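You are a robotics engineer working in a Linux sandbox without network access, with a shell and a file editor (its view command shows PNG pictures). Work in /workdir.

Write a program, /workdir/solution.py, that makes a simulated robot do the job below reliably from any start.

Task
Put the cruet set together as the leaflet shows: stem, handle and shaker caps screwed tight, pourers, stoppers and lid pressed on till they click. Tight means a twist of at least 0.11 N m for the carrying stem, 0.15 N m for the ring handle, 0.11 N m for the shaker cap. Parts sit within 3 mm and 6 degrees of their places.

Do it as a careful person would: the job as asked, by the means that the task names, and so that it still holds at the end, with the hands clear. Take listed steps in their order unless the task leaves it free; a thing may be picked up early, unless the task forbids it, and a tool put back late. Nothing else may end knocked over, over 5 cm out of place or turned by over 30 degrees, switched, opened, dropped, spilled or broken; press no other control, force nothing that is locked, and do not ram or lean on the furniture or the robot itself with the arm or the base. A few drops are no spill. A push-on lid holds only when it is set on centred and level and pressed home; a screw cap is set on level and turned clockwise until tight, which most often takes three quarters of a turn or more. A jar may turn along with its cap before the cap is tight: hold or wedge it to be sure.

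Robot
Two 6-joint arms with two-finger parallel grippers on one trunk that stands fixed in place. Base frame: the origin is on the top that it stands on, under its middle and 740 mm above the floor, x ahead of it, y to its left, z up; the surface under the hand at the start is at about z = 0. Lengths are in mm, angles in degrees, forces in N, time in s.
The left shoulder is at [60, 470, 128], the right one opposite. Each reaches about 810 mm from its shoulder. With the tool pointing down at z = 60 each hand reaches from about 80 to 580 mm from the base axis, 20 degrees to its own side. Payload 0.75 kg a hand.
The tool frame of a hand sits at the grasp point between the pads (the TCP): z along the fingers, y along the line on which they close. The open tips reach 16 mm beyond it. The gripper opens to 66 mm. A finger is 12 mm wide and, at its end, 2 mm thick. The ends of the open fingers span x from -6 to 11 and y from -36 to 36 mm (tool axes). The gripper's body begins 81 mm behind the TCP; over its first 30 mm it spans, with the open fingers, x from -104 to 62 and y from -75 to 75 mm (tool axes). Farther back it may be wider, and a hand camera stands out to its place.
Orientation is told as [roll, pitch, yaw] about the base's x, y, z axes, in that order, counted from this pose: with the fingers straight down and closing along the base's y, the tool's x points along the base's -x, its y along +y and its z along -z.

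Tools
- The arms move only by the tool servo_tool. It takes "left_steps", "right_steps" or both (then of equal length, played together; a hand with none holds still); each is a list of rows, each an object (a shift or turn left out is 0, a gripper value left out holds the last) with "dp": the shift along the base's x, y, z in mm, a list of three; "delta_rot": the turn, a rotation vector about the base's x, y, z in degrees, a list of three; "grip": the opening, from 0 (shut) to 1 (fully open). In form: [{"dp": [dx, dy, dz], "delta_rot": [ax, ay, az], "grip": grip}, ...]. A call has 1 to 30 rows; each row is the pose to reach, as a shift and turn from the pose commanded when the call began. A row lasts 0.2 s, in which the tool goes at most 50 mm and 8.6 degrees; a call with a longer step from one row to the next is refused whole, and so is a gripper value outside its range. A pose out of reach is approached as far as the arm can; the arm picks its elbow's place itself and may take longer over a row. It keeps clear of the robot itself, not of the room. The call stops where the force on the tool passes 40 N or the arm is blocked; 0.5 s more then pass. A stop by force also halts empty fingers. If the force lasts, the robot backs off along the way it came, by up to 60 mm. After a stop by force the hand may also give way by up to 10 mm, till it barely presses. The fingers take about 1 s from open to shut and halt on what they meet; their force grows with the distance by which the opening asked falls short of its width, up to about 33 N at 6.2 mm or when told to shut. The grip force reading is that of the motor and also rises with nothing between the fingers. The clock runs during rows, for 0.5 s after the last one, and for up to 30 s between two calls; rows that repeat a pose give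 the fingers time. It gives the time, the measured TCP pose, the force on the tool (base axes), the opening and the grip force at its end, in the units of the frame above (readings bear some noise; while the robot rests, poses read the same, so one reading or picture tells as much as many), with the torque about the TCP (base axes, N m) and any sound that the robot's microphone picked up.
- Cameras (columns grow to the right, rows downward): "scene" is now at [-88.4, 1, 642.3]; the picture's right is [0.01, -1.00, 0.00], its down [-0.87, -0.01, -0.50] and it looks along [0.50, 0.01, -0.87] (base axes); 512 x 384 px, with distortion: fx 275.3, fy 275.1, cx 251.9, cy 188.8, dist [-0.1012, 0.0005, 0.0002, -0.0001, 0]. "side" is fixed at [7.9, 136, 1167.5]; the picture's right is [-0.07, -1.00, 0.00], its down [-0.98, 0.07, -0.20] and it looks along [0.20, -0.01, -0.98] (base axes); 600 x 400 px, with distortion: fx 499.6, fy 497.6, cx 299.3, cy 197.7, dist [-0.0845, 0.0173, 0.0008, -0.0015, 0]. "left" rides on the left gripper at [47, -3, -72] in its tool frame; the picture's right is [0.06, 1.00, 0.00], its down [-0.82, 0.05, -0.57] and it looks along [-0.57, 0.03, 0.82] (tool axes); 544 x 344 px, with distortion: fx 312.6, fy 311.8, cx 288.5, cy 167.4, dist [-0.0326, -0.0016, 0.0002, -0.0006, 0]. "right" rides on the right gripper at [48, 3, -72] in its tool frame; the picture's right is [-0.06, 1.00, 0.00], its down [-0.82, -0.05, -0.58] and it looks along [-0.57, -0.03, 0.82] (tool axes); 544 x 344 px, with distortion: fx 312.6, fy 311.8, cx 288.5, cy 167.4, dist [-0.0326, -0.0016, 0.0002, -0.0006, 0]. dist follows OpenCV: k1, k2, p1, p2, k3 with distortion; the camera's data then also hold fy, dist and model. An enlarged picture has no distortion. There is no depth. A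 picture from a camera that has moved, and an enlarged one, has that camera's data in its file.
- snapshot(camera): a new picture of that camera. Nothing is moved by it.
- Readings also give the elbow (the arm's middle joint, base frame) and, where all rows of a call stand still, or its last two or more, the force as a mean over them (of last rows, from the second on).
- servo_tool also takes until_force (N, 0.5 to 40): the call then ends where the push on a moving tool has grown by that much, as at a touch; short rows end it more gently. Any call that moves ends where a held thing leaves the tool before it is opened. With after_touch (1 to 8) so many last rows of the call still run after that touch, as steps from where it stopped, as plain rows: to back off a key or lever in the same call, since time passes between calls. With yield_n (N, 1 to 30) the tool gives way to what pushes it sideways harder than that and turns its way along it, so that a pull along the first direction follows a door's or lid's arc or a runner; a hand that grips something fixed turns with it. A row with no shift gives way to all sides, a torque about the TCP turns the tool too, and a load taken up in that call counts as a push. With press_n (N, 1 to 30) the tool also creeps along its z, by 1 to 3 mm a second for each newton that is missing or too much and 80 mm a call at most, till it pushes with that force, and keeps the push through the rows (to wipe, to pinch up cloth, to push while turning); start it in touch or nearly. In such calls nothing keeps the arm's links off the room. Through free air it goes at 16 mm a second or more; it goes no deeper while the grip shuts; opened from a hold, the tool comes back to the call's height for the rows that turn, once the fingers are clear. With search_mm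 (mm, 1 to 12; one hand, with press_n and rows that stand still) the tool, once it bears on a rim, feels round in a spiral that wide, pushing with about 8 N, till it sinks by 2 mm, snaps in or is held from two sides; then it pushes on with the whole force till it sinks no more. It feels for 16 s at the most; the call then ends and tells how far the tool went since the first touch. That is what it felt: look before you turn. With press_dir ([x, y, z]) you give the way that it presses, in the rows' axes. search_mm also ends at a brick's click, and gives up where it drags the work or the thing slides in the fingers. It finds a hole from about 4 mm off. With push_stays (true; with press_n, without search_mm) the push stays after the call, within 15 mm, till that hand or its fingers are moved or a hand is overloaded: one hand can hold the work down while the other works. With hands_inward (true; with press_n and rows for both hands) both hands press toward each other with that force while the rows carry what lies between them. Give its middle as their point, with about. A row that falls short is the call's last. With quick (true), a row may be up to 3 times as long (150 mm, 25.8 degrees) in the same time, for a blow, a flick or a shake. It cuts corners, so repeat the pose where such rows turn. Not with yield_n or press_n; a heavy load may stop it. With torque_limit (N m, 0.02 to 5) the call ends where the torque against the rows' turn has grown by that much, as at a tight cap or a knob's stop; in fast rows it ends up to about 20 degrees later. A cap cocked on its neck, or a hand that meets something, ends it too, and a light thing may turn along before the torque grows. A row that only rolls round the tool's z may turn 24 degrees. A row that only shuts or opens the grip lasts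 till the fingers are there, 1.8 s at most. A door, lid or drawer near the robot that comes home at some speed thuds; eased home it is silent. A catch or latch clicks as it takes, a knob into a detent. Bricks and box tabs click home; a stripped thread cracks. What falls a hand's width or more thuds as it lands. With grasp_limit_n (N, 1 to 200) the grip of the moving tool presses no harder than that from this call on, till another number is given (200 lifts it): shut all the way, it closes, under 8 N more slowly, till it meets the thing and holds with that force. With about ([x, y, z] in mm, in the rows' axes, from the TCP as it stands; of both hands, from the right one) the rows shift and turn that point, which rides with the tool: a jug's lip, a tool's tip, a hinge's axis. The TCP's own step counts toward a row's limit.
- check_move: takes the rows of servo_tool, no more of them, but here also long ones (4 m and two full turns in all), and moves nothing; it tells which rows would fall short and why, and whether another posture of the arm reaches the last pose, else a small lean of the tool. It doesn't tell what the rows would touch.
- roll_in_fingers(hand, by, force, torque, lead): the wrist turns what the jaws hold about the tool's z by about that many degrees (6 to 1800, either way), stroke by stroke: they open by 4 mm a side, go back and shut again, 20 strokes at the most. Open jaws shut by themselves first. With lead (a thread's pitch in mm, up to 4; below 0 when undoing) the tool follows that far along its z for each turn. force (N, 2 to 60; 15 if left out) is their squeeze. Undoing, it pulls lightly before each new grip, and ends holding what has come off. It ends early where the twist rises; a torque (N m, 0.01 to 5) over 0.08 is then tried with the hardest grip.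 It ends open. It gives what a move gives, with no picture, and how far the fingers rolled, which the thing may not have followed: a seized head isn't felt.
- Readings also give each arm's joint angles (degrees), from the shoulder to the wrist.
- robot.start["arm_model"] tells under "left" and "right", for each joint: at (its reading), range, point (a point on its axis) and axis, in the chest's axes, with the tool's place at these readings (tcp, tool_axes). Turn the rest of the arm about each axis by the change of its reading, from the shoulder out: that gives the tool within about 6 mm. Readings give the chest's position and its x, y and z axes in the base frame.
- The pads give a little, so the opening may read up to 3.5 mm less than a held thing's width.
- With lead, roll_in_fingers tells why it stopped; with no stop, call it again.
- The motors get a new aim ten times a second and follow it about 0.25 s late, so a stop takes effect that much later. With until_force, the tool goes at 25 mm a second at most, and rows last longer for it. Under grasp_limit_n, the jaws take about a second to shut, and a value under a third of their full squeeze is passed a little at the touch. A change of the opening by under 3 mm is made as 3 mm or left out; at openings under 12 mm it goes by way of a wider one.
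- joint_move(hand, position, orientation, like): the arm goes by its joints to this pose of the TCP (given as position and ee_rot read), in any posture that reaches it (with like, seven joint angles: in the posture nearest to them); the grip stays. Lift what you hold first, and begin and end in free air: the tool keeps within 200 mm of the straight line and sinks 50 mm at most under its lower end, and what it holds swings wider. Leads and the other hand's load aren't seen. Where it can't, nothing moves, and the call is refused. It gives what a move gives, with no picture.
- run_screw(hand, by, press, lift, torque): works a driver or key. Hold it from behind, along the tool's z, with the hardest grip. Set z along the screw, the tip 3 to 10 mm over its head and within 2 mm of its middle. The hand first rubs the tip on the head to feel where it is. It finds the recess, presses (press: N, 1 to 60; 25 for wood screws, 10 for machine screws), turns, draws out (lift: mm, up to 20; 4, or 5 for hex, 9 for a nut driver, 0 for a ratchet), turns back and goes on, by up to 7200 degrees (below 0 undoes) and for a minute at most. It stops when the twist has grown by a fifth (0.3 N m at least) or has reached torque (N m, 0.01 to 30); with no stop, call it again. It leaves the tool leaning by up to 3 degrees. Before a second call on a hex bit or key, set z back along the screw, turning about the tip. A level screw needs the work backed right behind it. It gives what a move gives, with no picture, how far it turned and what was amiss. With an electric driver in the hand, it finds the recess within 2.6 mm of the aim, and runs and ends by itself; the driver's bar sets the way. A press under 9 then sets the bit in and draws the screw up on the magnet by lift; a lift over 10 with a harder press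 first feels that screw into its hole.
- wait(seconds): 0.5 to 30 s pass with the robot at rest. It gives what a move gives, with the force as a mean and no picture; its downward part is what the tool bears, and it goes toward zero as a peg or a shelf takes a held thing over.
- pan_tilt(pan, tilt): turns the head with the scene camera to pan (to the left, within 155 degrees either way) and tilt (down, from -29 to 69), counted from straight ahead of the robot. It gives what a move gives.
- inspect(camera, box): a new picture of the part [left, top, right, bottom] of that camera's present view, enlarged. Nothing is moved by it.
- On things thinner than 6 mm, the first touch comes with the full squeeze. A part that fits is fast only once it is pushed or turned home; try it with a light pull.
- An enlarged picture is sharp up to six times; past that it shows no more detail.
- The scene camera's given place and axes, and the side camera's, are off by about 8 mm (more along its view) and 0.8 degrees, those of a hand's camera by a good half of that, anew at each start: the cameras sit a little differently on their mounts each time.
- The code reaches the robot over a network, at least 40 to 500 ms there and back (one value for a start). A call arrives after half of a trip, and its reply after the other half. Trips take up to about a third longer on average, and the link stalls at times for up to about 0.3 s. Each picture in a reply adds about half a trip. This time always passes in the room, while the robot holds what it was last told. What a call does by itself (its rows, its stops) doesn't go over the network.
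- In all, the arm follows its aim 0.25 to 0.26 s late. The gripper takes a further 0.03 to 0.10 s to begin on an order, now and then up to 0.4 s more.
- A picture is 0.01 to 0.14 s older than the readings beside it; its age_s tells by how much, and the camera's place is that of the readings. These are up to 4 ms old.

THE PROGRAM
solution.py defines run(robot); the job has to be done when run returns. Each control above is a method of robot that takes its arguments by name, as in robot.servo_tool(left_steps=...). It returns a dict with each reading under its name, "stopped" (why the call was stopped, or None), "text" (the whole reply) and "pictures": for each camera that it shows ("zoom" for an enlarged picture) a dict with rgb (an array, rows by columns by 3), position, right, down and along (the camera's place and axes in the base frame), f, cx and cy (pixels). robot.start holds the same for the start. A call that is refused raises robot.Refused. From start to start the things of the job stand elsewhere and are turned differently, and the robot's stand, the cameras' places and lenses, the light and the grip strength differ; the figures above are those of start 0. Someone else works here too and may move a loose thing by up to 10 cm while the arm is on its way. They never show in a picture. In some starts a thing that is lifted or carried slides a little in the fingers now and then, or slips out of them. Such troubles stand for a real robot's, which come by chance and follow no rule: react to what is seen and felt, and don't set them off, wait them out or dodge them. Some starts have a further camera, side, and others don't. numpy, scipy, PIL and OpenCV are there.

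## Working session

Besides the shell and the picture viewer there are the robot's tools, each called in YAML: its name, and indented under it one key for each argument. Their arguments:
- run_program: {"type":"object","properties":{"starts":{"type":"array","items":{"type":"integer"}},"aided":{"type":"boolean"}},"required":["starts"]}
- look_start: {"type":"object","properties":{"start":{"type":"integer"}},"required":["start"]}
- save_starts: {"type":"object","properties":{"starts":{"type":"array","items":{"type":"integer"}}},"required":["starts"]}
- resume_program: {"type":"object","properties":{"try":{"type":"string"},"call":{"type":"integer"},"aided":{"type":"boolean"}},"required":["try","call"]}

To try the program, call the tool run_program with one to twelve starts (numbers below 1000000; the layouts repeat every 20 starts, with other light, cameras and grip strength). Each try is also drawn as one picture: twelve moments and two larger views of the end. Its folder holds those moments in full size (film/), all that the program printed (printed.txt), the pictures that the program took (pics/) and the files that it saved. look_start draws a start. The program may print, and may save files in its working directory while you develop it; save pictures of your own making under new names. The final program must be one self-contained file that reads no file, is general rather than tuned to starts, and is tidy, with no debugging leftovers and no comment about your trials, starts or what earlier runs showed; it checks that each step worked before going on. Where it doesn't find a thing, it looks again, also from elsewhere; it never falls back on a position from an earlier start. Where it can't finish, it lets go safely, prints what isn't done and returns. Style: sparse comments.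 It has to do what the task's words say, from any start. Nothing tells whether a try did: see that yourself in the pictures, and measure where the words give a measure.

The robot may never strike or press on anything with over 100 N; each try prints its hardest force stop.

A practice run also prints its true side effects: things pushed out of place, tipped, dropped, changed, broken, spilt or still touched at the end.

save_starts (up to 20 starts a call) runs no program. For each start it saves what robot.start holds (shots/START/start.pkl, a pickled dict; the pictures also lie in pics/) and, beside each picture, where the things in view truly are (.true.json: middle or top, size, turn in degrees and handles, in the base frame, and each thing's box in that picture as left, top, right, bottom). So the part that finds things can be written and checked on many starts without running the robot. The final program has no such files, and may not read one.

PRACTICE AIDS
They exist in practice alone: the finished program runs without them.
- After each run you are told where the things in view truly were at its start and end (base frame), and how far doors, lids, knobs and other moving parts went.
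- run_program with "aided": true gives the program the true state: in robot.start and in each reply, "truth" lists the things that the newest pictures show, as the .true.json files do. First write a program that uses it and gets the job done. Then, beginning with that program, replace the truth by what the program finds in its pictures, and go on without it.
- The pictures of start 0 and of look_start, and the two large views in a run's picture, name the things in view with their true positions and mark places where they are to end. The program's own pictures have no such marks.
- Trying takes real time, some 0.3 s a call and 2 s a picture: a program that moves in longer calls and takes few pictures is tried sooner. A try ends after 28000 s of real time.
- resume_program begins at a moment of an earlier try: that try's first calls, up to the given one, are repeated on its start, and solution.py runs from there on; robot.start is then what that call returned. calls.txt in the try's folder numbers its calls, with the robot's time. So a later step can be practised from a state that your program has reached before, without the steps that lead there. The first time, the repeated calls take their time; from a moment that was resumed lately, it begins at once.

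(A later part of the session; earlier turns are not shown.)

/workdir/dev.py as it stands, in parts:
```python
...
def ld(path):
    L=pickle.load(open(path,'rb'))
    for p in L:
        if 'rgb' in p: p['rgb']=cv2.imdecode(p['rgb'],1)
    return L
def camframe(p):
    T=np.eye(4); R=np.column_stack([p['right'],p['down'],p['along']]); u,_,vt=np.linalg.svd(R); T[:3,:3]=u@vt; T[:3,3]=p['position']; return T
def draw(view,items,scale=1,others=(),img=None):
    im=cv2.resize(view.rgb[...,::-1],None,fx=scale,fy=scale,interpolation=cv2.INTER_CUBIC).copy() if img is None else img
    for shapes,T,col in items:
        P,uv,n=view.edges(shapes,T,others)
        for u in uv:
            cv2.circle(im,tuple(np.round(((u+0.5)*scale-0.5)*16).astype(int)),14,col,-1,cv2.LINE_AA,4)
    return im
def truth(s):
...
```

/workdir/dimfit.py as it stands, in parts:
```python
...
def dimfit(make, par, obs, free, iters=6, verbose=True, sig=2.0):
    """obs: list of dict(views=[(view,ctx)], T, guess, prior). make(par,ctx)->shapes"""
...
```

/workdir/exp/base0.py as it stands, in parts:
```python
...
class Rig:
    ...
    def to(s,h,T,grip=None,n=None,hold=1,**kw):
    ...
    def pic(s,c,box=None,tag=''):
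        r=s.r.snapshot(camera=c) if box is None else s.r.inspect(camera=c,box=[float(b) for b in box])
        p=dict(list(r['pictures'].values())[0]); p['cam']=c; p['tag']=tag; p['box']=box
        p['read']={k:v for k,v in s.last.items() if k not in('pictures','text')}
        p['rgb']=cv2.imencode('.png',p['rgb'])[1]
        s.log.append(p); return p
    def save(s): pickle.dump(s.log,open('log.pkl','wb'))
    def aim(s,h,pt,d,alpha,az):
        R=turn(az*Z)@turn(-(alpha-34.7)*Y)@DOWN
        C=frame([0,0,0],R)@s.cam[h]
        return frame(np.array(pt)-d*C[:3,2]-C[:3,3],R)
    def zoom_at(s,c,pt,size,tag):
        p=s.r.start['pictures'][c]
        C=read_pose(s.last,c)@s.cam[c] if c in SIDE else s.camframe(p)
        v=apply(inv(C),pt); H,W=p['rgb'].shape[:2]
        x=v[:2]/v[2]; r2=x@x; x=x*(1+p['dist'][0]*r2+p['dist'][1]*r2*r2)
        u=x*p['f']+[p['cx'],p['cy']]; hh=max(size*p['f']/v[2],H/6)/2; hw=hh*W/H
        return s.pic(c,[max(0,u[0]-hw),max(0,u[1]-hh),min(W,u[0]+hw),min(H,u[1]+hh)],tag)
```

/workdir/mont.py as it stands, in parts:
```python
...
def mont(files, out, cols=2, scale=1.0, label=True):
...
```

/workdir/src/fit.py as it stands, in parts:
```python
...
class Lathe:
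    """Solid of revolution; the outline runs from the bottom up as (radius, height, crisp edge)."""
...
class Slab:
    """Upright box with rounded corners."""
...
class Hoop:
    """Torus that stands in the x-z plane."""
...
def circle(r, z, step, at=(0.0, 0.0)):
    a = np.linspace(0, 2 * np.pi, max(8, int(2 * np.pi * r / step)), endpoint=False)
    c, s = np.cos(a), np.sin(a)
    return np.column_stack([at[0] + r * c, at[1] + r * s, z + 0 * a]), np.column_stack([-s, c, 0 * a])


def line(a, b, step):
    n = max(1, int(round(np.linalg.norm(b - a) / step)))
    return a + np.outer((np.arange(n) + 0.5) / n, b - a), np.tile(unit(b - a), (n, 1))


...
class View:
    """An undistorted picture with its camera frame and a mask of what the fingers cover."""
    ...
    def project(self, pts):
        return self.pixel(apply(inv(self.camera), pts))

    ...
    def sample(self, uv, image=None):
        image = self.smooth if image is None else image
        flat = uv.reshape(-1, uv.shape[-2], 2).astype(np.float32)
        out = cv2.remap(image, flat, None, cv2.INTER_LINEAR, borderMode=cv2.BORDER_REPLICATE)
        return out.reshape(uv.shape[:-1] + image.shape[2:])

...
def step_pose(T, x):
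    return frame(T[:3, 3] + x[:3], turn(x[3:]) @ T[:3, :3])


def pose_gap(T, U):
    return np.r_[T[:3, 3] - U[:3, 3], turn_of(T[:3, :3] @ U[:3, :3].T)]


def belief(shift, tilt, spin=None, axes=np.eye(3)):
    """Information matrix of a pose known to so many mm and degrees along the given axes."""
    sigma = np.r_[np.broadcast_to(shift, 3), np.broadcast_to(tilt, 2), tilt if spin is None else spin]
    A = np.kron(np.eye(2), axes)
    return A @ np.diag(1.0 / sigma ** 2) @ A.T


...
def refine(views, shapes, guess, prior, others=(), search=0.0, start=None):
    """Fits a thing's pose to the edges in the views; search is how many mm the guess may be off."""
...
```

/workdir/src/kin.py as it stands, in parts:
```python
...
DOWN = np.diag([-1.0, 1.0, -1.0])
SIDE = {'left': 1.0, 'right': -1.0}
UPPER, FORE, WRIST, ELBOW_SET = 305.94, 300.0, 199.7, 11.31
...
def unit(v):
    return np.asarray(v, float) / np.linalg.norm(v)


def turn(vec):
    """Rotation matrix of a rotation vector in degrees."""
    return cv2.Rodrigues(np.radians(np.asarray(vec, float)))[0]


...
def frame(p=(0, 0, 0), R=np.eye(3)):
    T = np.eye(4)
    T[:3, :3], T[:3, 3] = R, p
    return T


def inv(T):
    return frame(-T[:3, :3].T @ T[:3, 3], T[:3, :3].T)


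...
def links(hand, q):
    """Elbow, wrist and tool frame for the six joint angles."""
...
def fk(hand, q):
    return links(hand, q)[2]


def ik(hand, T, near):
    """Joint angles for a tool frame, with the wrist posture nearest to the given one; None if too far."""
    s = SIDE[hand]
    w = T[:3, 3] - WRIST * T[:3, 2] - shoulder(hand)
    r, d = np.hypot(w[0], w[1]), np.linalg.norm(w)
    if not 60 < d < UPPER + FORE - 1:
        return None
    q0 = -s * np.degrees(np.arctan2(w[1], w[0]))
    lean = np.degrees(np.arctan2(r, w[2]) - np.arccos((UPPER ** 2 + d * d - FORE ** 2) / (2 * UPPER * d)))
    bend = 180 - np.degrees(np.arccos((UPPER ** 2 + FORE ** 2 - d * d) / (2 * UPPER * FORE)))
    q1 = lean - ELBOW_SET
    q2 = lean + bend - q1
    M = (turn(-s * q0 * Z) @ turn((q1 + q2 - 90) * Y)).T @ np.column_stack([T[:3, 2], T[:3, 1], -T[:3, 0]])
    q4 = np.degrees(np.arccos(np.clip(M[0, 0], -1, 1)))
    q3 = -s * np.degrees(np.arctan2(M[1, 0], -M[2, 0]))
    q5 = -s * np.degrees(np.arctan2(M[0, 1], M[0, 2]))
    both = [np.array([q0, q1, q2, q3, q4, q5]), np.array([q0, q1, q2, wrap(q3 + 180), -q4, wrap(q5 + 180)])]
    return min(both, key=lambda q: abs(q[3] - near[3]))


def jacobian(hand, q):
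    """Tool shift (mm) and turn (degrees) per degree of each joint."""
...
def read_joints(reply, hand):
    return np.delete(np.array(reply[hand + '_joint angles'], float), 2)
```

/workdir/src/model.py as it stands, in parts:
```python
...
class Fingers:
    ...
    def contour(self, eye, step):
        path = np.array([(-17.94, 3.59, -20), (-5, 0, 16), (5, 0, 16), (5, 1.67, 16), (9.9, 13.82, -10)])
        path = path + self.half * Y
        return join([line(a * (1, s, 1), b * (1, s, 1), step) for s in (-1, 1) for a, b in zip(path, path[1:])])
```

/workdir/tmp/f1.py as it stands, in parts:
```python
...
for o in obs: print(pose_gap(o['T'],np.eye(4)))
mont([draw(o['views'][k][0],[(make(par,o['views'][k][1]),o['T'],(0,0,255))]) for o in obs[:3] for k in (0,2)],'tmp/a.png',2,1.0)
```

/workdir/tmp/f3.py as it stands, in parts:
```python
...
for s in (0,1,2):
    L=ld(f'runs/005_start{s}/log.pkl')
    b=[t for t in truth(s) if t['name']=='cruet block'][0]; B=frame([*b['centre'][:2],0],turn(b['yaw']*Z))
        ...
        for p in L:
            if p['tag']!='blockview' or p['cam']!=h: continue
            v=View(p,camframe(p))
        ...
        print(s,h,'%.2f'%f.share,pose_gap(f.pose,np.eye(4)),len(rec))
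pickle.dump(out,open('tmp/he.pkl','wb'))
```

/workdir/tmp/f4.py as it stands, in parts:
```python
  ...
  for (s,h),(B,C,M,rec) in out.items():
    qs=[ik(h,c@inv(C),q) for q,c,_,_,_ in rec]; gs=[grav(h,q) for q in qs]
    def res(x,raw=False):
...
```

```bash
cd /workdir; python3 - <<'EOF'
s=open('src/kin.py').read()
s=s.replace('''; None if too far."""''','''."""''')
s=s.replace('''    r, d = np.hypot(w[0], w[1]), np.linalg.norm(w)
    if not 60 < d < UPPER + FORE - 1:
        return None
''','''    r, d = np.hypot(w[0], w[1]), np.clip(np.linalg.norm(w), 20, UPPER + FORE - 0.01)
''')
open('src/kin.py','w').write(s)
s=open('tmp/f4.py').read()
s=s.replace("qs=[ik(h,c@inv(C),q) for q,c,_,_,_ in rec]","qs=[q+np.linalg.solve(jacobian(h,q).T@np.diag([1,1,1,9,9,9])@jacobian(h,q)+np.eye(6),jacobian(h,q).T@np.diag([1,1,1,9,9,9])@pose_gap(c@inv(C),fk(h,q))) for q,c,_,_,_ in rec]")
open('tmp/f4.py','w').write(s)
EOF
python3 - < tmp/f4.py
```

```text
off
0 left off [-0.42 -0.48  0.81  2.21 -1.01  1.72] k [0. 0. 0.] mnt [0. 0. 0. 0. 0. 0.] rms [1.99 1.31 1.8  0.26 0.26 0.17]
0 right off [-0.73 -0.54  1.07  0.57  0.77 -2.13] k [0. 0. 0.] mnt [0. 0. 0. 0. 0. 0.] rms [1.46 1.45 1.3  0.12 0.25 0.09]
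1 left off [ 0.66  0.2  -0.04 -1.76  0.51  3.42] k [0. 0. 0.] mnt [0. 0. 0. 0. 0. 0.] rms [1.97 0.89 1.   0.16 0.44 0.15]
1 right off [ 1.12 -0.02  1.17 -1.01 -1.9  -2.59] k [0. 0. 0.] mnt [0. 0. 0. 0. 0. 0.] rms [1.45 0.99 1.06 0.21 0.24 0.12]
2 left off [ 0.1  -0.01  0.22 -0.03  0.07  3.77] k [0. 0. 0.] mnt [0. 0. 0. 0. 0. 0.] rms [1.17 0.99 0.58 0.24 0.11 0.14]
2 right off [-0.12 -0.28  0.71  0.93 -0.16 -0.56] k [0. 0. 0.] mnt [0. 0. 0. 0. 0. 0.] rms [0.99 1.38 0.9  0.15 0.13 0.05]
off+g
0 left off [-0.54 -1.52  1.68  2.19 -1.12  1.79] k [ 0.07 -0.03 -0.08] mnt [0. 0. 0. 0. 0. 0.] rms [2.3  1.39 1.68 0.38 0.25 0.17]
0 right off [-0.73 -0.5   0.23  0.57  0.82 -2.14] k [-0.    0.23 -0.03] mnt [0. 0. 0. 0. 0. 0.] rms [1.45 1.45 1.23 0.1  0.24 0.09]
1 left off [ 0.64  0.17  0.48 -1.74  0.48  3.41] k [-0.   -0.13 -0.28] mnt [0. 0. 0. 0. 0. 0.] rms [1.95 0.87 1.01 0.16 0.43 0.16]
1 right off [ 1.08 -0.49  1.55 -1.01 -1.98 -2.57] k [ 0.04 -0.02  0.07] mnt [0. 0. 0. 0. 0. 0.] rms [1.53 1.02 0.92 0.25 0.25 0.12]
2 left off [ 0.02 -0.44  1.93  0.01 -0.01  3.79] k [ 0.02 -0.37 -0.26] mnt [0. 0. 0. 0. 0. 0.] rms [1.31 1.1  0.65 0.28 0.12 0.15]
2 right off [-0.21 -0.73  1.2   0.93 -0.22 -0.51] k [ 0.03 -0.04 -0.19] mnt [0. 0. 0. 0. 0. 0.] rms [1.11 1.43 0.89 0.19 0.13 0.05]
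off+g+mount
0 left off [-0.62 -0.74  0.77  2.14 -0.62  0.96] k [ 0.04 -0.09  0.2 ] mnt [ 4.51  0.54  0.38  0.36  0.06 -0.05] rms [0.56 0.56 0.91 0.16 0.11 0.07]
0 right off [-0.93  0.21 -0.03  0.54  1.1  -2.21] k [-0.02  0.07  0.26] mnt [ 3.03 -0.07 -0.52 -0.13  0.12 -0.04] rms [0.42 0.5  0.44 0.08 0.09 0.04]
1 left off [ 0.66  0.34  0.08 -1.89  0.84  2.88] k [ 0.   -0.18  0.43] mnt [ 3.03  1.27  1.05  0.36 -0.06 -0.09] rms [1.13 0.42 0.73 0.12 0.3  0.11]
1 right off [ 0.77  0.39  0.84 -0.88 -1.47 -2.83] k [ 0.01 -0.13  0.46] mnt [ 3.92  0.87  0.54  0.17 -0.09 -0.08] rms [0.87 0.73 0.56 0.21 0.25 0.07]
2 left off [ 0.15 -0.05  0.36 -0.21  0.17  3.72] k [ 0.01 -0.13  0.34] mnt [ 3.69  0.3   1.33  0.33 -0.08 -0.08] rms [0.38 0.33 0.29 0.09 0.08 0.06]
2 right off [-0.33 -0.09  0.32  0.87  0.26 -0.86] k [ 0.01 -0.06  0.3 ] mnt [ 3.52 -0.21  0.72 -0.17 -0.01 -0.01] rms [0.32 0.5  0.48 0.13 0.05 0.03]
```

```bash
cd /workdir
python3 - <<'EOF'
s=open('src/model.py').read()
s=s.replace("[(-17.94, 3.59, -20), (-5, 0, 16), (5, 0, 16), (5, 1.67, 16), (9.9, 13.82, -10)]","[(-14.4, 3.6, -19.6), (-1.5, 0, 16.4), (8.5, 0, 16.4), (8.5, 1.7, 16.4), (13.4, 13.8, -9.6)]")
open('src/model.py','w').write(s)
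EOF
python3 - < tmp/f3.py > /dev/null
cat > tmp/f5.py <<'EOF'
from dimfit import *
out=pickle.load(open('tmp/he.pkl','rb'))
def grav(h,q):
    def U(q):
        e,w,T=links(h,q); return (1.2*e[2]+0.7*w[2]+0.5*(0.6*w[2]+0.4*T[2,3]))*9.81/1000
    return np.array([(U(q+d)-U(q))/np.radians(0.01) for d in np.eye(6)*0.01])
def qof(h,q,T):
    J=jacobian(h,q); W=np.diag([1,1,1,9,9,9]); return q+np.linalg.solve(J.T@W@J+np.eye(6),J.T@W@pose_gap(T,fk(h,q)))
res_=[]
for (s,h),(B,C,M,rec) in out.items():
    qs=[qof(h,q,c@inv(C)) for q,c,_,_,_ in rec]; gs=[grav(h,q) for q in qs]
    def res(x):
        Bx=step_pose(B,np.r_[x[6:8],0,0,0,x[8]]); Mx=step_pose(M,x[15:21]); r=[]
        for q,g,(_,c,P,H,_) in zip(qs,gs,rec):
            cam=fk(h,q+x[:6]-x[9:15]*g)@Mx
            cov=np.linalg.inv(H+1e-6*np.eye(6))+np.diag([.25,.25,.25,.02,.02,.02])
            r.append(np.linalg.solve(np.linalg.cholesky(cov),pose_gap(c@inv(cam)@Bx,P)))
        return np.r_[np.concatenate(r),x[:6]/3,x[6:9]/0.4,x[9:15]/0.1,x[15:18]/0.3,x[18:21]/0.3]
    x=optimize.least_squares(res,np.zeros(21),loss='soft_l1').x
    print(s,h,x)
    L=ld(f'runs/005_start{s}/log.pkl'); tr=truth(s)
    for p in L:
        if p['cam']!=h or p['tag'] in('blockview','fingers'): continue
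        q=qof(h,read_joints(p['read'],h),camframe(p)@inv(C))
        tool=fk(h,q+x[:6]-x[9:15]*grav(h,q))
        name=p['tag'].replace(' full','')
        t=[t for t in tr if t['name']==name and t['centre'][1]*SIDE[h]>50][0]
        if 'full' not in p['tag']: res_.append(dict(s=s,h=h,name=name,p=p,cam=tool@step_pose(M,x[15:21]),t=t))
pickle.dump(res_,open('tmp/parts.pkl','wb'))
EOF
python3 - < tmp/f5.py
cat > tmp/f6.py <<'EOF'
from dimfit import *
R=pickle.load(open('tmp/parts.pkl','rb'))
ims=[]
for r in R:
    t=r['t']
    if r['s']!=0 or t['tilt']>5 or (r['name']=='shaker cap' and r['h']=='left'): continue
    v=View(r['p'],r['cam']); c=np.array([*t['centre'][:2],4.])
    d=c-v.camera[:3,3]; u=unit([d[1],-d[0],0]); H=t['size'][2]+24; k=480/H; W=min(300,int(k*(t['size'][0]+16)))
    xs=(np.arange(W)-W/2)/k; zs=H-14-np.arange(480)/k
    P=c+xs[None,:,None]*u+zs[:,None,None]*Z
    im=v.sample(v.project(P),v.rgb)[...,::-1].copy()
    st=10 if H>60 else 5
    for z in range(0,int(H),st):
        y=int((H-14-z)*k); cv2.line(im,(0,y),(W,y),(0,0,0),1) if 0 else [cv2.circle(im,(int(W/2+x*k),y),1,(0,0,0),-1) for x in range(-30,31,st)]; cv2.putText(im,str(z),(0,y+4),0,0.35,(0,0,255))
    ims.append(im)
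a=np.hstack(ims[:5]);b=np.hstack(ims[5:]); w=max(a.shape[1],b.shape[1])
cv2.imwrite('tmp/a.png',np.vstack([np.pad(i,((0,0),(0,w-i.shape[1]),(0,0))) for i in (a,b)]))
EOF
python3 - < tmp/f6.py
```

```text
0 left [-0.63 -0.8   0.61  2.18 -0.67  1.03  0.06 -0.32  0.45 -0.    0.04 -0.02  0.01  0.01  0.    0.28  0.04 -0.01  0.26  0.15 -0.08]
0 right [-0.97  0.26  0.08  0.57  1.18 -2.27 -0.12 -0.17 -0.32  0.   -0.03  0.02  0.    0.02  0.   -0.01  0.01 -0.09 -0.1   0.02 -0.03]
1 left [ 0.63  0.68 -0.69 -1.87  0.95  2.91  0.06 -0.09 -0.14  0.   -0.01 -0.02  0.    0.   -0.   -0.04  0.14  0.02  0.21 -0.16 -0.12]
1 right [ 0.82  0.35  0.52 -0.9  -1.55 -2.88  0.12  0.16  0.35 -0.    0.01 -0.01 -0.    0.01 -0.    0.07  0.09 -0.01  0.1  -0.05 -0.1 ]
2 left [ 0.13  0.11 -0.01 -0.18  0.18  3.74  0.08 -0.12 -0.17  0.    0.   -0.03  0.    0.    0.    0.08  0.01  0.05  0.25 -0.07 -0.04]
2 right [-0.35 -0.02  0.16  0.88  0.23 -0.87  0.07  0.16 -0.26 -0.    0.01 -0.01  0.    0.01 -0.    0.03 -0.02  0.01 -0.13 -0.03  0.01]
```

View /workdir/tmp/a.png

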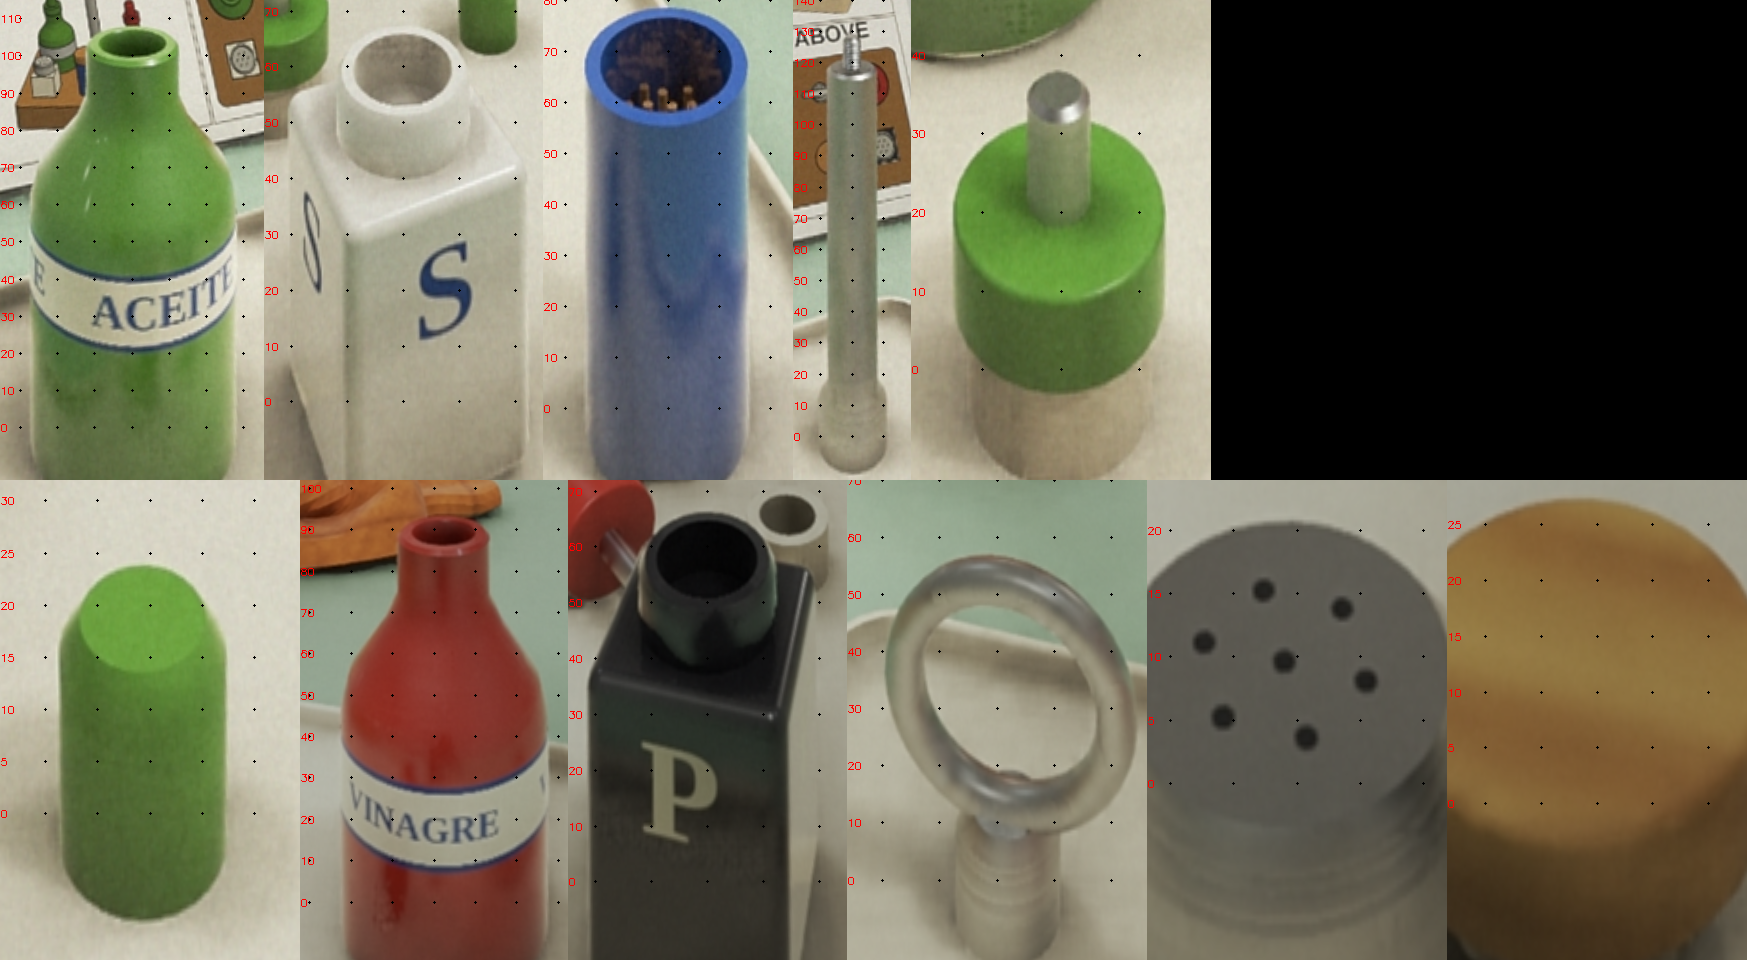

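```bash
cd /workdir; cat > tmp/f7.py <<'EOF'
from dimfit import *
R=pickle.load(open('tmp/parts.pkl','rb'))
def cruet(H):
    return lambda p,c=None:[Lathe([(p['r']-1.5,0,0),(p['r'],1.5,0),(p['r'],p['z1'],0),(p['r2'],p['z1']+7,0),(p['r3'],(p['z1']+p['z4'])/2+2,0),(p['r4'],p['z4']-7,0),(p['n'],p['z4'],0),(p['n'],H-1,0),(p['n']-1,H,1)],rings=[(p['ri'],H),(p['r']+.1,p['l1']),(p['r']+.1,p['l2'])])]
def shaker(p,c=None): return [Slab(p['h'],p['h'],2,0,p['zb']),Lathe([(p['n'],p['zb'],1),(p['n'],p['zn'],0),(p['nt'],62,1)],rings=[(p['ri'],62)])]
M={
'oil cruet':(cruet(105),dict(r=27.3,z1=62,r2=26,r3=20,r4=14,z4=93,n=12,ri=8,l1=37,l2=56)),
'vinegar cruet':(cruet(92),dict(r=24.3,z1=50,r2=23,r3=18,r4=13,z4=80,n=11,ri=8,l1=26,l2=45)),
'shaker':(shaker,dict(h=17,zb=50,n=12,zn=60,nt=11,ri=9)),
'toothpick pot':(lambda p,c=None:[Lathe([(p['r0'],0,0),(p['r'],70,1)],rings=[(p['ri'],70)])],dict(r0=16,r=16,ri=13)),
'carrying stem':(lambda p,c=None:[Lathe([(p['rc'],0,0),(p['rc'],p['z1'],0),(p['r'],p['z2'],0),(p['r'],p['z3']-1.5,1),(p['r']-1.5,p['z3'],1),(p['rs'],p['z3'],0),(p['rs'],130,0)])],dict(rc=11,z1=14,z2=18,r=8,z3=120,rs=2.5)),
'pourer':(lambda p,c=None:[Lathe([(p['rc']-1.5,0,0),(p['rc'],2,0),(p['rc'],p['z1'],0),(p['r'],p['z1'],1),(p['r'],p['z2'],1),(p['rs'],p['z2'],1),(p['rs'],36,0),(p['rs']-1,37,1)])],dict(rc=6.5,z1=11,z2=24,r=13.5,rs=4)),
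'stopper':(lambda p,c=None:[Lathe([(p['r'],0,1),(p['r'],p['z1'],0),(p['rt'],22,1)])],dict(r=8,z1=19,rt=6)),
'shaker cap':(lambda p,c=None:[Lathe([(p['r'],0,0),(p['r'],p['z1'],0),(p['rt'],p['H'],1)])],dict(r=15.5,z1=12,rt=14,H=14.5)),
'toothpick lid':(lambda p,c=None:[Lathe([(p['rp'],0,0),(p['rp'],p['z1'],0),(p['r'],p['z1'],1),(p['r'],p['z2'],0),(p['rt'],19,1)])],dict(rp=13,z1=8,r=17,z2=17.5,rt=15.5)),
'ring handle':(lambda p,c=None:[Lathe([(p['r'],0,0),(p['r'],p['z1'],0),(p['rn'],p['z1']+2,0),(p['rn'],p['z1']+4,0)]),Hoop(p['R'],p['t'],p['zc'])],dict(r=9,z1=12,rn=5,R=19,t=4,zc=37)),
}
ims=[]
for name,(make,par) in M.items():
    obs=[]
    for r in R:
        if not r['name'].endswith(name): continue
        t=r['t']; v=View(r['p'],r['cam']); c=np.array(t['centre']); H=t['size'][2]
        if t['tilt']>5:
            cands=[frame(c,turn(a*Z)@turn(90*Y))@frame(-H/2*Z) for a in range(0,360,15)]; prior=belief(3,8,8)
        else:
            cands=[frame(c-H/2*Z,turn(t['yaw']*Z))]; prior=belief(2,0.3,1)
        fs=[(refine([v],make(par),T,prior,search=6),T) for T in cands]
        f,T=max(fs,key=lambda a:a[0].share)
        if t['tilt']>5: print('  lying',t['yaw'],np.degrees(np.arctan2(f.pose[1,2],f.pose[0,2])).round(),f.pose[2,2].round(2),round(f.share,2))
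        obs.append(dict(views=[(v,None)],T=f.pose,guess=T,prior=prior))
    print(name,len(obs),end=' ')
    par=dimfit(make,par,obs,list(par),iters=8)
    print('     dz',np.array([pose_gap(o['T'],o['guess'])[2] for o in obs]))
    for o in obs[-1:]+(obs[:1] if name in('shaker','pourer') else []): ims.append(draw(o['views'][0][0],[(make(par),o['T'],(255,0,255))])[::-1,::-1][:,100:444].copy())
mont(ims,'tmp/a.png',4,1.1)
EOF
time python3 - < tmp/f7.py
```

```text
oil cruet 3 share 0.66 r=26.43(0.11) z1=61.95(0.86) r2=25.84(0.31) r3=19.66(0.50) r4=14.72(0.48) z4=92.58(0.75) n=12.38(0.10) ri=8.78(0.13) l1=36.13(0.56) l2=55.67(0.19)
     dz [-1.27  0.29 -0.32]
vinegar cruet 3 share 0.70 r=23.83(0.10) z1=50.01(0.77) r2=22.73(0.30) r3=16.94(0.45) r4=13.44(0.42) z4=78.30(0.68) n=10.75(0.09) ri=7.33(0.13) l1=27.92(0.43) l2=46.06(0.15)
     dz [-1.2  -3.97 -1.64]
shaker 6 share 0.69 h=16.67(0.05) zb=49.83(0.10) n=12.13(0.07) zn=59.02(0.65) nt=11.03(0.06) ri=8.84(0.05)
     dz [-4.17 -1.72 -1.47 -3.63 -1.76 -2.69]
toothpick pot 3 share 0.88 r0=14.79(0.10) r=15.79(0.08) ri=12.71(0.08)
     dz [-1.22  0.03 -0.27]
carrying stem 3 share 0.85 rc=10.91(0.18) z1=13.38(0.86) z2=18.59(1.31) r=7.97(0.06) z3=120.14(0.39) rs=2.23(0.23)
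     dz [-1.03 -0.57 -0.73]
  lying -122.0 -118.0 -0.11 0.51
  lying -13.0 -7.0 -0.18 0.68
  lying -141.0 -138.0 -0.0 0.41
pourer 6 share 0.58 rc=6.40(0.09) z1=11.68(0.17) z2=23.28(0.13) r=13.23(0.06) rs=4.02(0.06)
     dz [-2.81 -0.64 -1.26  1.41  2.48 -2.96]
  lying 105.0 115.0 -0.04 0.94
  lying -174.0 12.0 -0.02 0.8
  lying -124.0 171.0 0.04 0.79
  lying 107.0 -6.0 -0.03 0.76
  lying 34.0 51.0 -0.03 0.86
stopper 6 share 0.79 r=7.90(0.04) z1=18.59(0.17) rt=5.66(0.10)
     dz [-2.65 -5.6  -0.95 -3.5  -1.5  -2.15]
shaker cap 6 share 0.67 r=15.07(0.07) z1=11.39(0.22) rt=13.03(0.05) H=14.52(0.11)
     dz [-0.48 -2.49 -1.45  0.21 -0.87 -2.82]
toothpick lid 3 share 0.69 rp=12.51(0.17) z1=8.57(0.13) r=16.79(0.09) z2=18.19(0.21) rt=16.34(0.09)
     dz [-2.41 -2.34 -2.17]
ring handle 3 share 0.83 r=8.95(0.10) z1=12.88(0.70) rn=5.21(0.38) R=18.87(0.09) t=3.42(0.03) zc=37.07(0.27)
     dz [-1.34 -3.01 -1.26]
real	0m11.960s
user	0m11.389s
sys	0m1.111s
```

View /workdir/tmp/a.png

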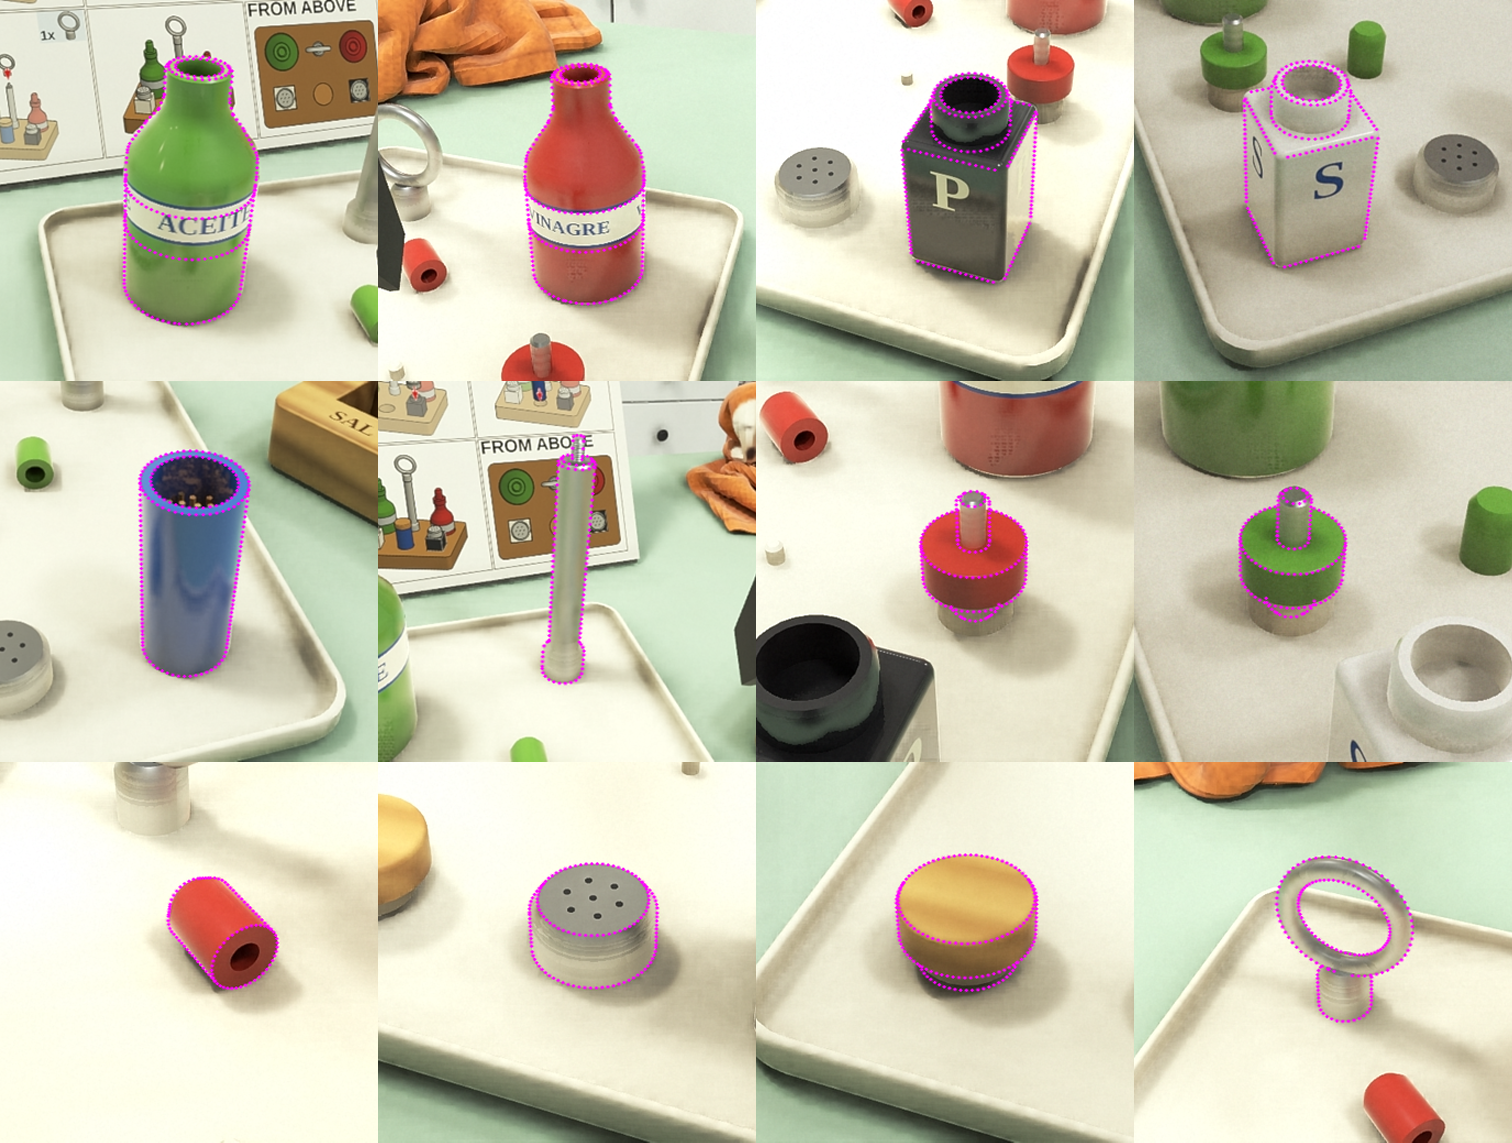

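```bash
cd /workdir
cat > exp/e3.py <<'EOF'
def run(robot):
    g=Rig(robot)
    g.to('left',frame([250,420,260],DOWN)); 
    h='right'
    g.to(h,frame([250,-300,260],DOWN))
    g.to(h,frame([200,-100,250],turn(60*Z)@DOWN))
    p=np.array([210,40,250.]); eye=np.array([-88,0,642.]); n=unit(eye-(p-80*Y)); z=unit(Y-n*(n@Y))
    for nm,R in (('yz',np.column_stack([-n,np.cross(z,-n),z])),('xz',np.column_stack([np.cross(n,z),n,z]))):
        print(nm,ik(h,frame(p,R),np.zeros(6)))
    g.to(h,frame([200,-100,300],turn(60*Z)@turn(-40*Y)@DOWN))
    for nm,R in (('yz',np.column_stack([-n,np.cross(z,-n),z])),('xz',np.column_stack([np.cross(n,z),n,z])),('yz2',np.column_stack([n,np.cross(z,n),z]))):
        r=g.to(h,frame(p,R),grip=0.6); print(r['text'][:900][-560:])
        g.zoom_at('scene',p-90*z,260,nm)
    g.to(h,frame([200,-100,300],turn(90*Z)@turn(-70*Y)@DOWN),grip=1)
    T=g.aim(h,[259,-60,32],230,35,60)
    g.to(h,T)
    q0=ik(h,T,np.zeros(6))
    for j in range(6):
        for s in (1,-1):
            d=np.zeros(6); d[j]=s*(2.5 if j<3 else 4)
            g.to(h,fk(h,q0+d),n=2); g.to(h,fk(h,q0),n=4)
            g.pic(h,[0,0,544,344],f'bl {j} {s}')
    g.save()
EOF
cat src/kin.py exp/base0.py exp/e3.py > solution.py
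```

```text
(no output)
```

run_program:
  starts: [0]

```text
start 0: the program ran to its end; ended at 61 s after 48 calls; force stops 0; side effects: none; picture: runs/006_start0/film.png
truly, at the start (base frame, mm): cruet block middle [259.0, -60.0, 23.0], turned 4.0 degrees; oil cruet middle [357.0, 249.0, 57.0], turned -87.0 degrees; vinegar cruet middle [376.0, -329.0, 50.0], turned -82.0 degrees; salt shaker middle [197.0, 257.0, 35.0], turned -87.0 degrees; pepper shaker middle [220.0, -367.0, 35.0], turned -82.0 degrees; toothpick pot middle [203.0, 135.0, 39.0], turned -87.0 degrees; carrying stem middle [377.0, 145.0, 69.0], turned -87.0 degrees; ring handle middle [377.0, -228.0, 34.0], turned -82.0 degrees; oil pourer middle [277.0, 260.0, 24.0], turned -87.0 degrees; oil stopper middle [280.0, 200.0, 15.0], turned -87.0 degrees; vinegar pourer middle [277.0, -315.0, 17.0], turned -122.0 degrees; vinegar stopper middle [320.0, -310.0, 12.0], turned 105.0 degrees; shaker cap middle [200.0, 197.0, 11.0], turned -87.0 degrees; shaker cap middle [212.0, -308.0, 11.0], turned -82.0 degrees; toothpick lid middle [203.0, -247.0, 14.0], turned -82.0 degrees; parts tray middle [285.0, 201.0, 9.0], turned -87.0 degrees
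truly, at the end (base frame, mm): cruet block middle [259.0, -60.0, 23.0], turned 4.0 degrees; oil cruet middle [357.0, 249.0, 57.0], turned -87.0 degrees; vinegar cruet middle [376.0, -329.0, 50.0], turned -82.0 degrees; salt shaker middle [197.0, 257.0, 35.0], turned -87.0 degrees; pepper shaker middle [220.0, -367.0, 35.0], turned -82.0 degrees; toothpick pot middle [203.0, 135.0, 39.0], turned -87.0 degrees; carrying stem middle [377.0, 145.0, 69.0], turned -87.0 degrees; ring handle middle [377.0, -228.0, 34.0], turned -82.0 degrees; oil pourer middle [277.0, 260.0, 24.0], turned -87.0 degrees; oil stopper middle [280.0, 200.0, 15.0], turned -87.0 degrees; vinegar pourer middle [277.0, -315.0, 17.0], turned -122.0 degrees; vinegar stopper middle [320.0, -310.0, 12.0], turned 105.0 degrees; shaker cap middle [200.0, 197.0, 11.0], turned -87.0 degrees; shaker cap middle [212.0, -308.0, 11.0], turned -82.0 degrees; toothpick lid middle [203.0, -247.0, 14.0], turned -82.0 degrees; parts tray middle [296.0, -296.0, 9.0], turned -82.0 degrees
yz [ 65.7286434    5.1049936  116.80997591 -39.91930708 -34.67059966
  -4.25108356]
xz [ 65.7286434    5.1049936  116.80997591 -39.91930708 -34.67059966
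  85.74891644]
-60.6, 118.4]
right_contact_force: [0.3, 0.3, 3.3]
right_torque: [-0.15, 0.12, -0.01]
right_width: 40.0
right_grip_force: 0.1
right_joint angles: [71.9, -11.4, 0.0, 118.1, 7.5, 4.9, -28.4]
right_elbow: [59.9, -471.2, 434.0]
right hand out of reach, approached as far as the arm can: row 7 (row 7: the arm can't take that pose from this posture; short by 10.0 mm and 5.0 degrees)
right joints allow a turn about the tool's z of: [220.0, -150.0]
chest position: [-0.1, -0.0, 128.1]
chest axes: [[1.0, 0.0, 0.0], [0.0, 1.0, 0.0], [0.0, 0.0, 1.0]]
head pan, tilt: 
es: [14.9, -30.1, 0.0, 112.2, 0.1, 97.8, 14.6]
left_elbow: [-36.0, 495.0, 416.8]
right_position: [203.3, -21.0, 269.4]
right_ee_rot: [71.3, -12.4, 19.8]
right_contact_force: [-4.1, -4.1, -1.2]
right_torque: [-0.07, -0.22, -0.05]
right_width: 40.0
right_grip_force: 0.1
right_joint angles: [53.8, -2.5, 0.0, 111.6, 82.1, 48.9, -22.9]
right_elbow: [87.0, -433.0, 430.2]
right joints allow a turn about the tool's z of: [190.0, -150.0]
chest position: [-0.1, -0.0, 128.1]
chest axes: [[1.0, 0.0, 0.0], [0.0, 1.0, 0.0], [0.0, 0.0, 1.0]]
head pan, tilt: [0.8, 60.2]
ngles: [14.9, -30.1, 0.0, 112.2, 0.1, 97.8, 14.6]
left_elbow: [-36.0, 495.0, 416.8]
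right_position: [207.0, -21.3, 274.7]
right_ee_rot: [125.4, 67.8, 44.3]
right_contact_force: [0.4, 1.0, 3.5]
right_torque: [-0.16, -0.13, -0.07]
right_width: 40.0
right_grip_force: 0.1
right_joint angles: [54.4, 4.9, 0.0, 124.7, 130.2, 67.8, 18.8]
right_elbow: [109.0, -400.9, 422.0]
right joints allow a turn about the tool's z of: [150.0, -190.0]
chest position: [-0.1, -0.0, 128.1]
chest axes: [[1.0, 0.0, 0.0], [0.0, 1.0, 0.0], [0.0, 0.0, 1.0]]
head pan, tilt: [0.8, 60.2]
```

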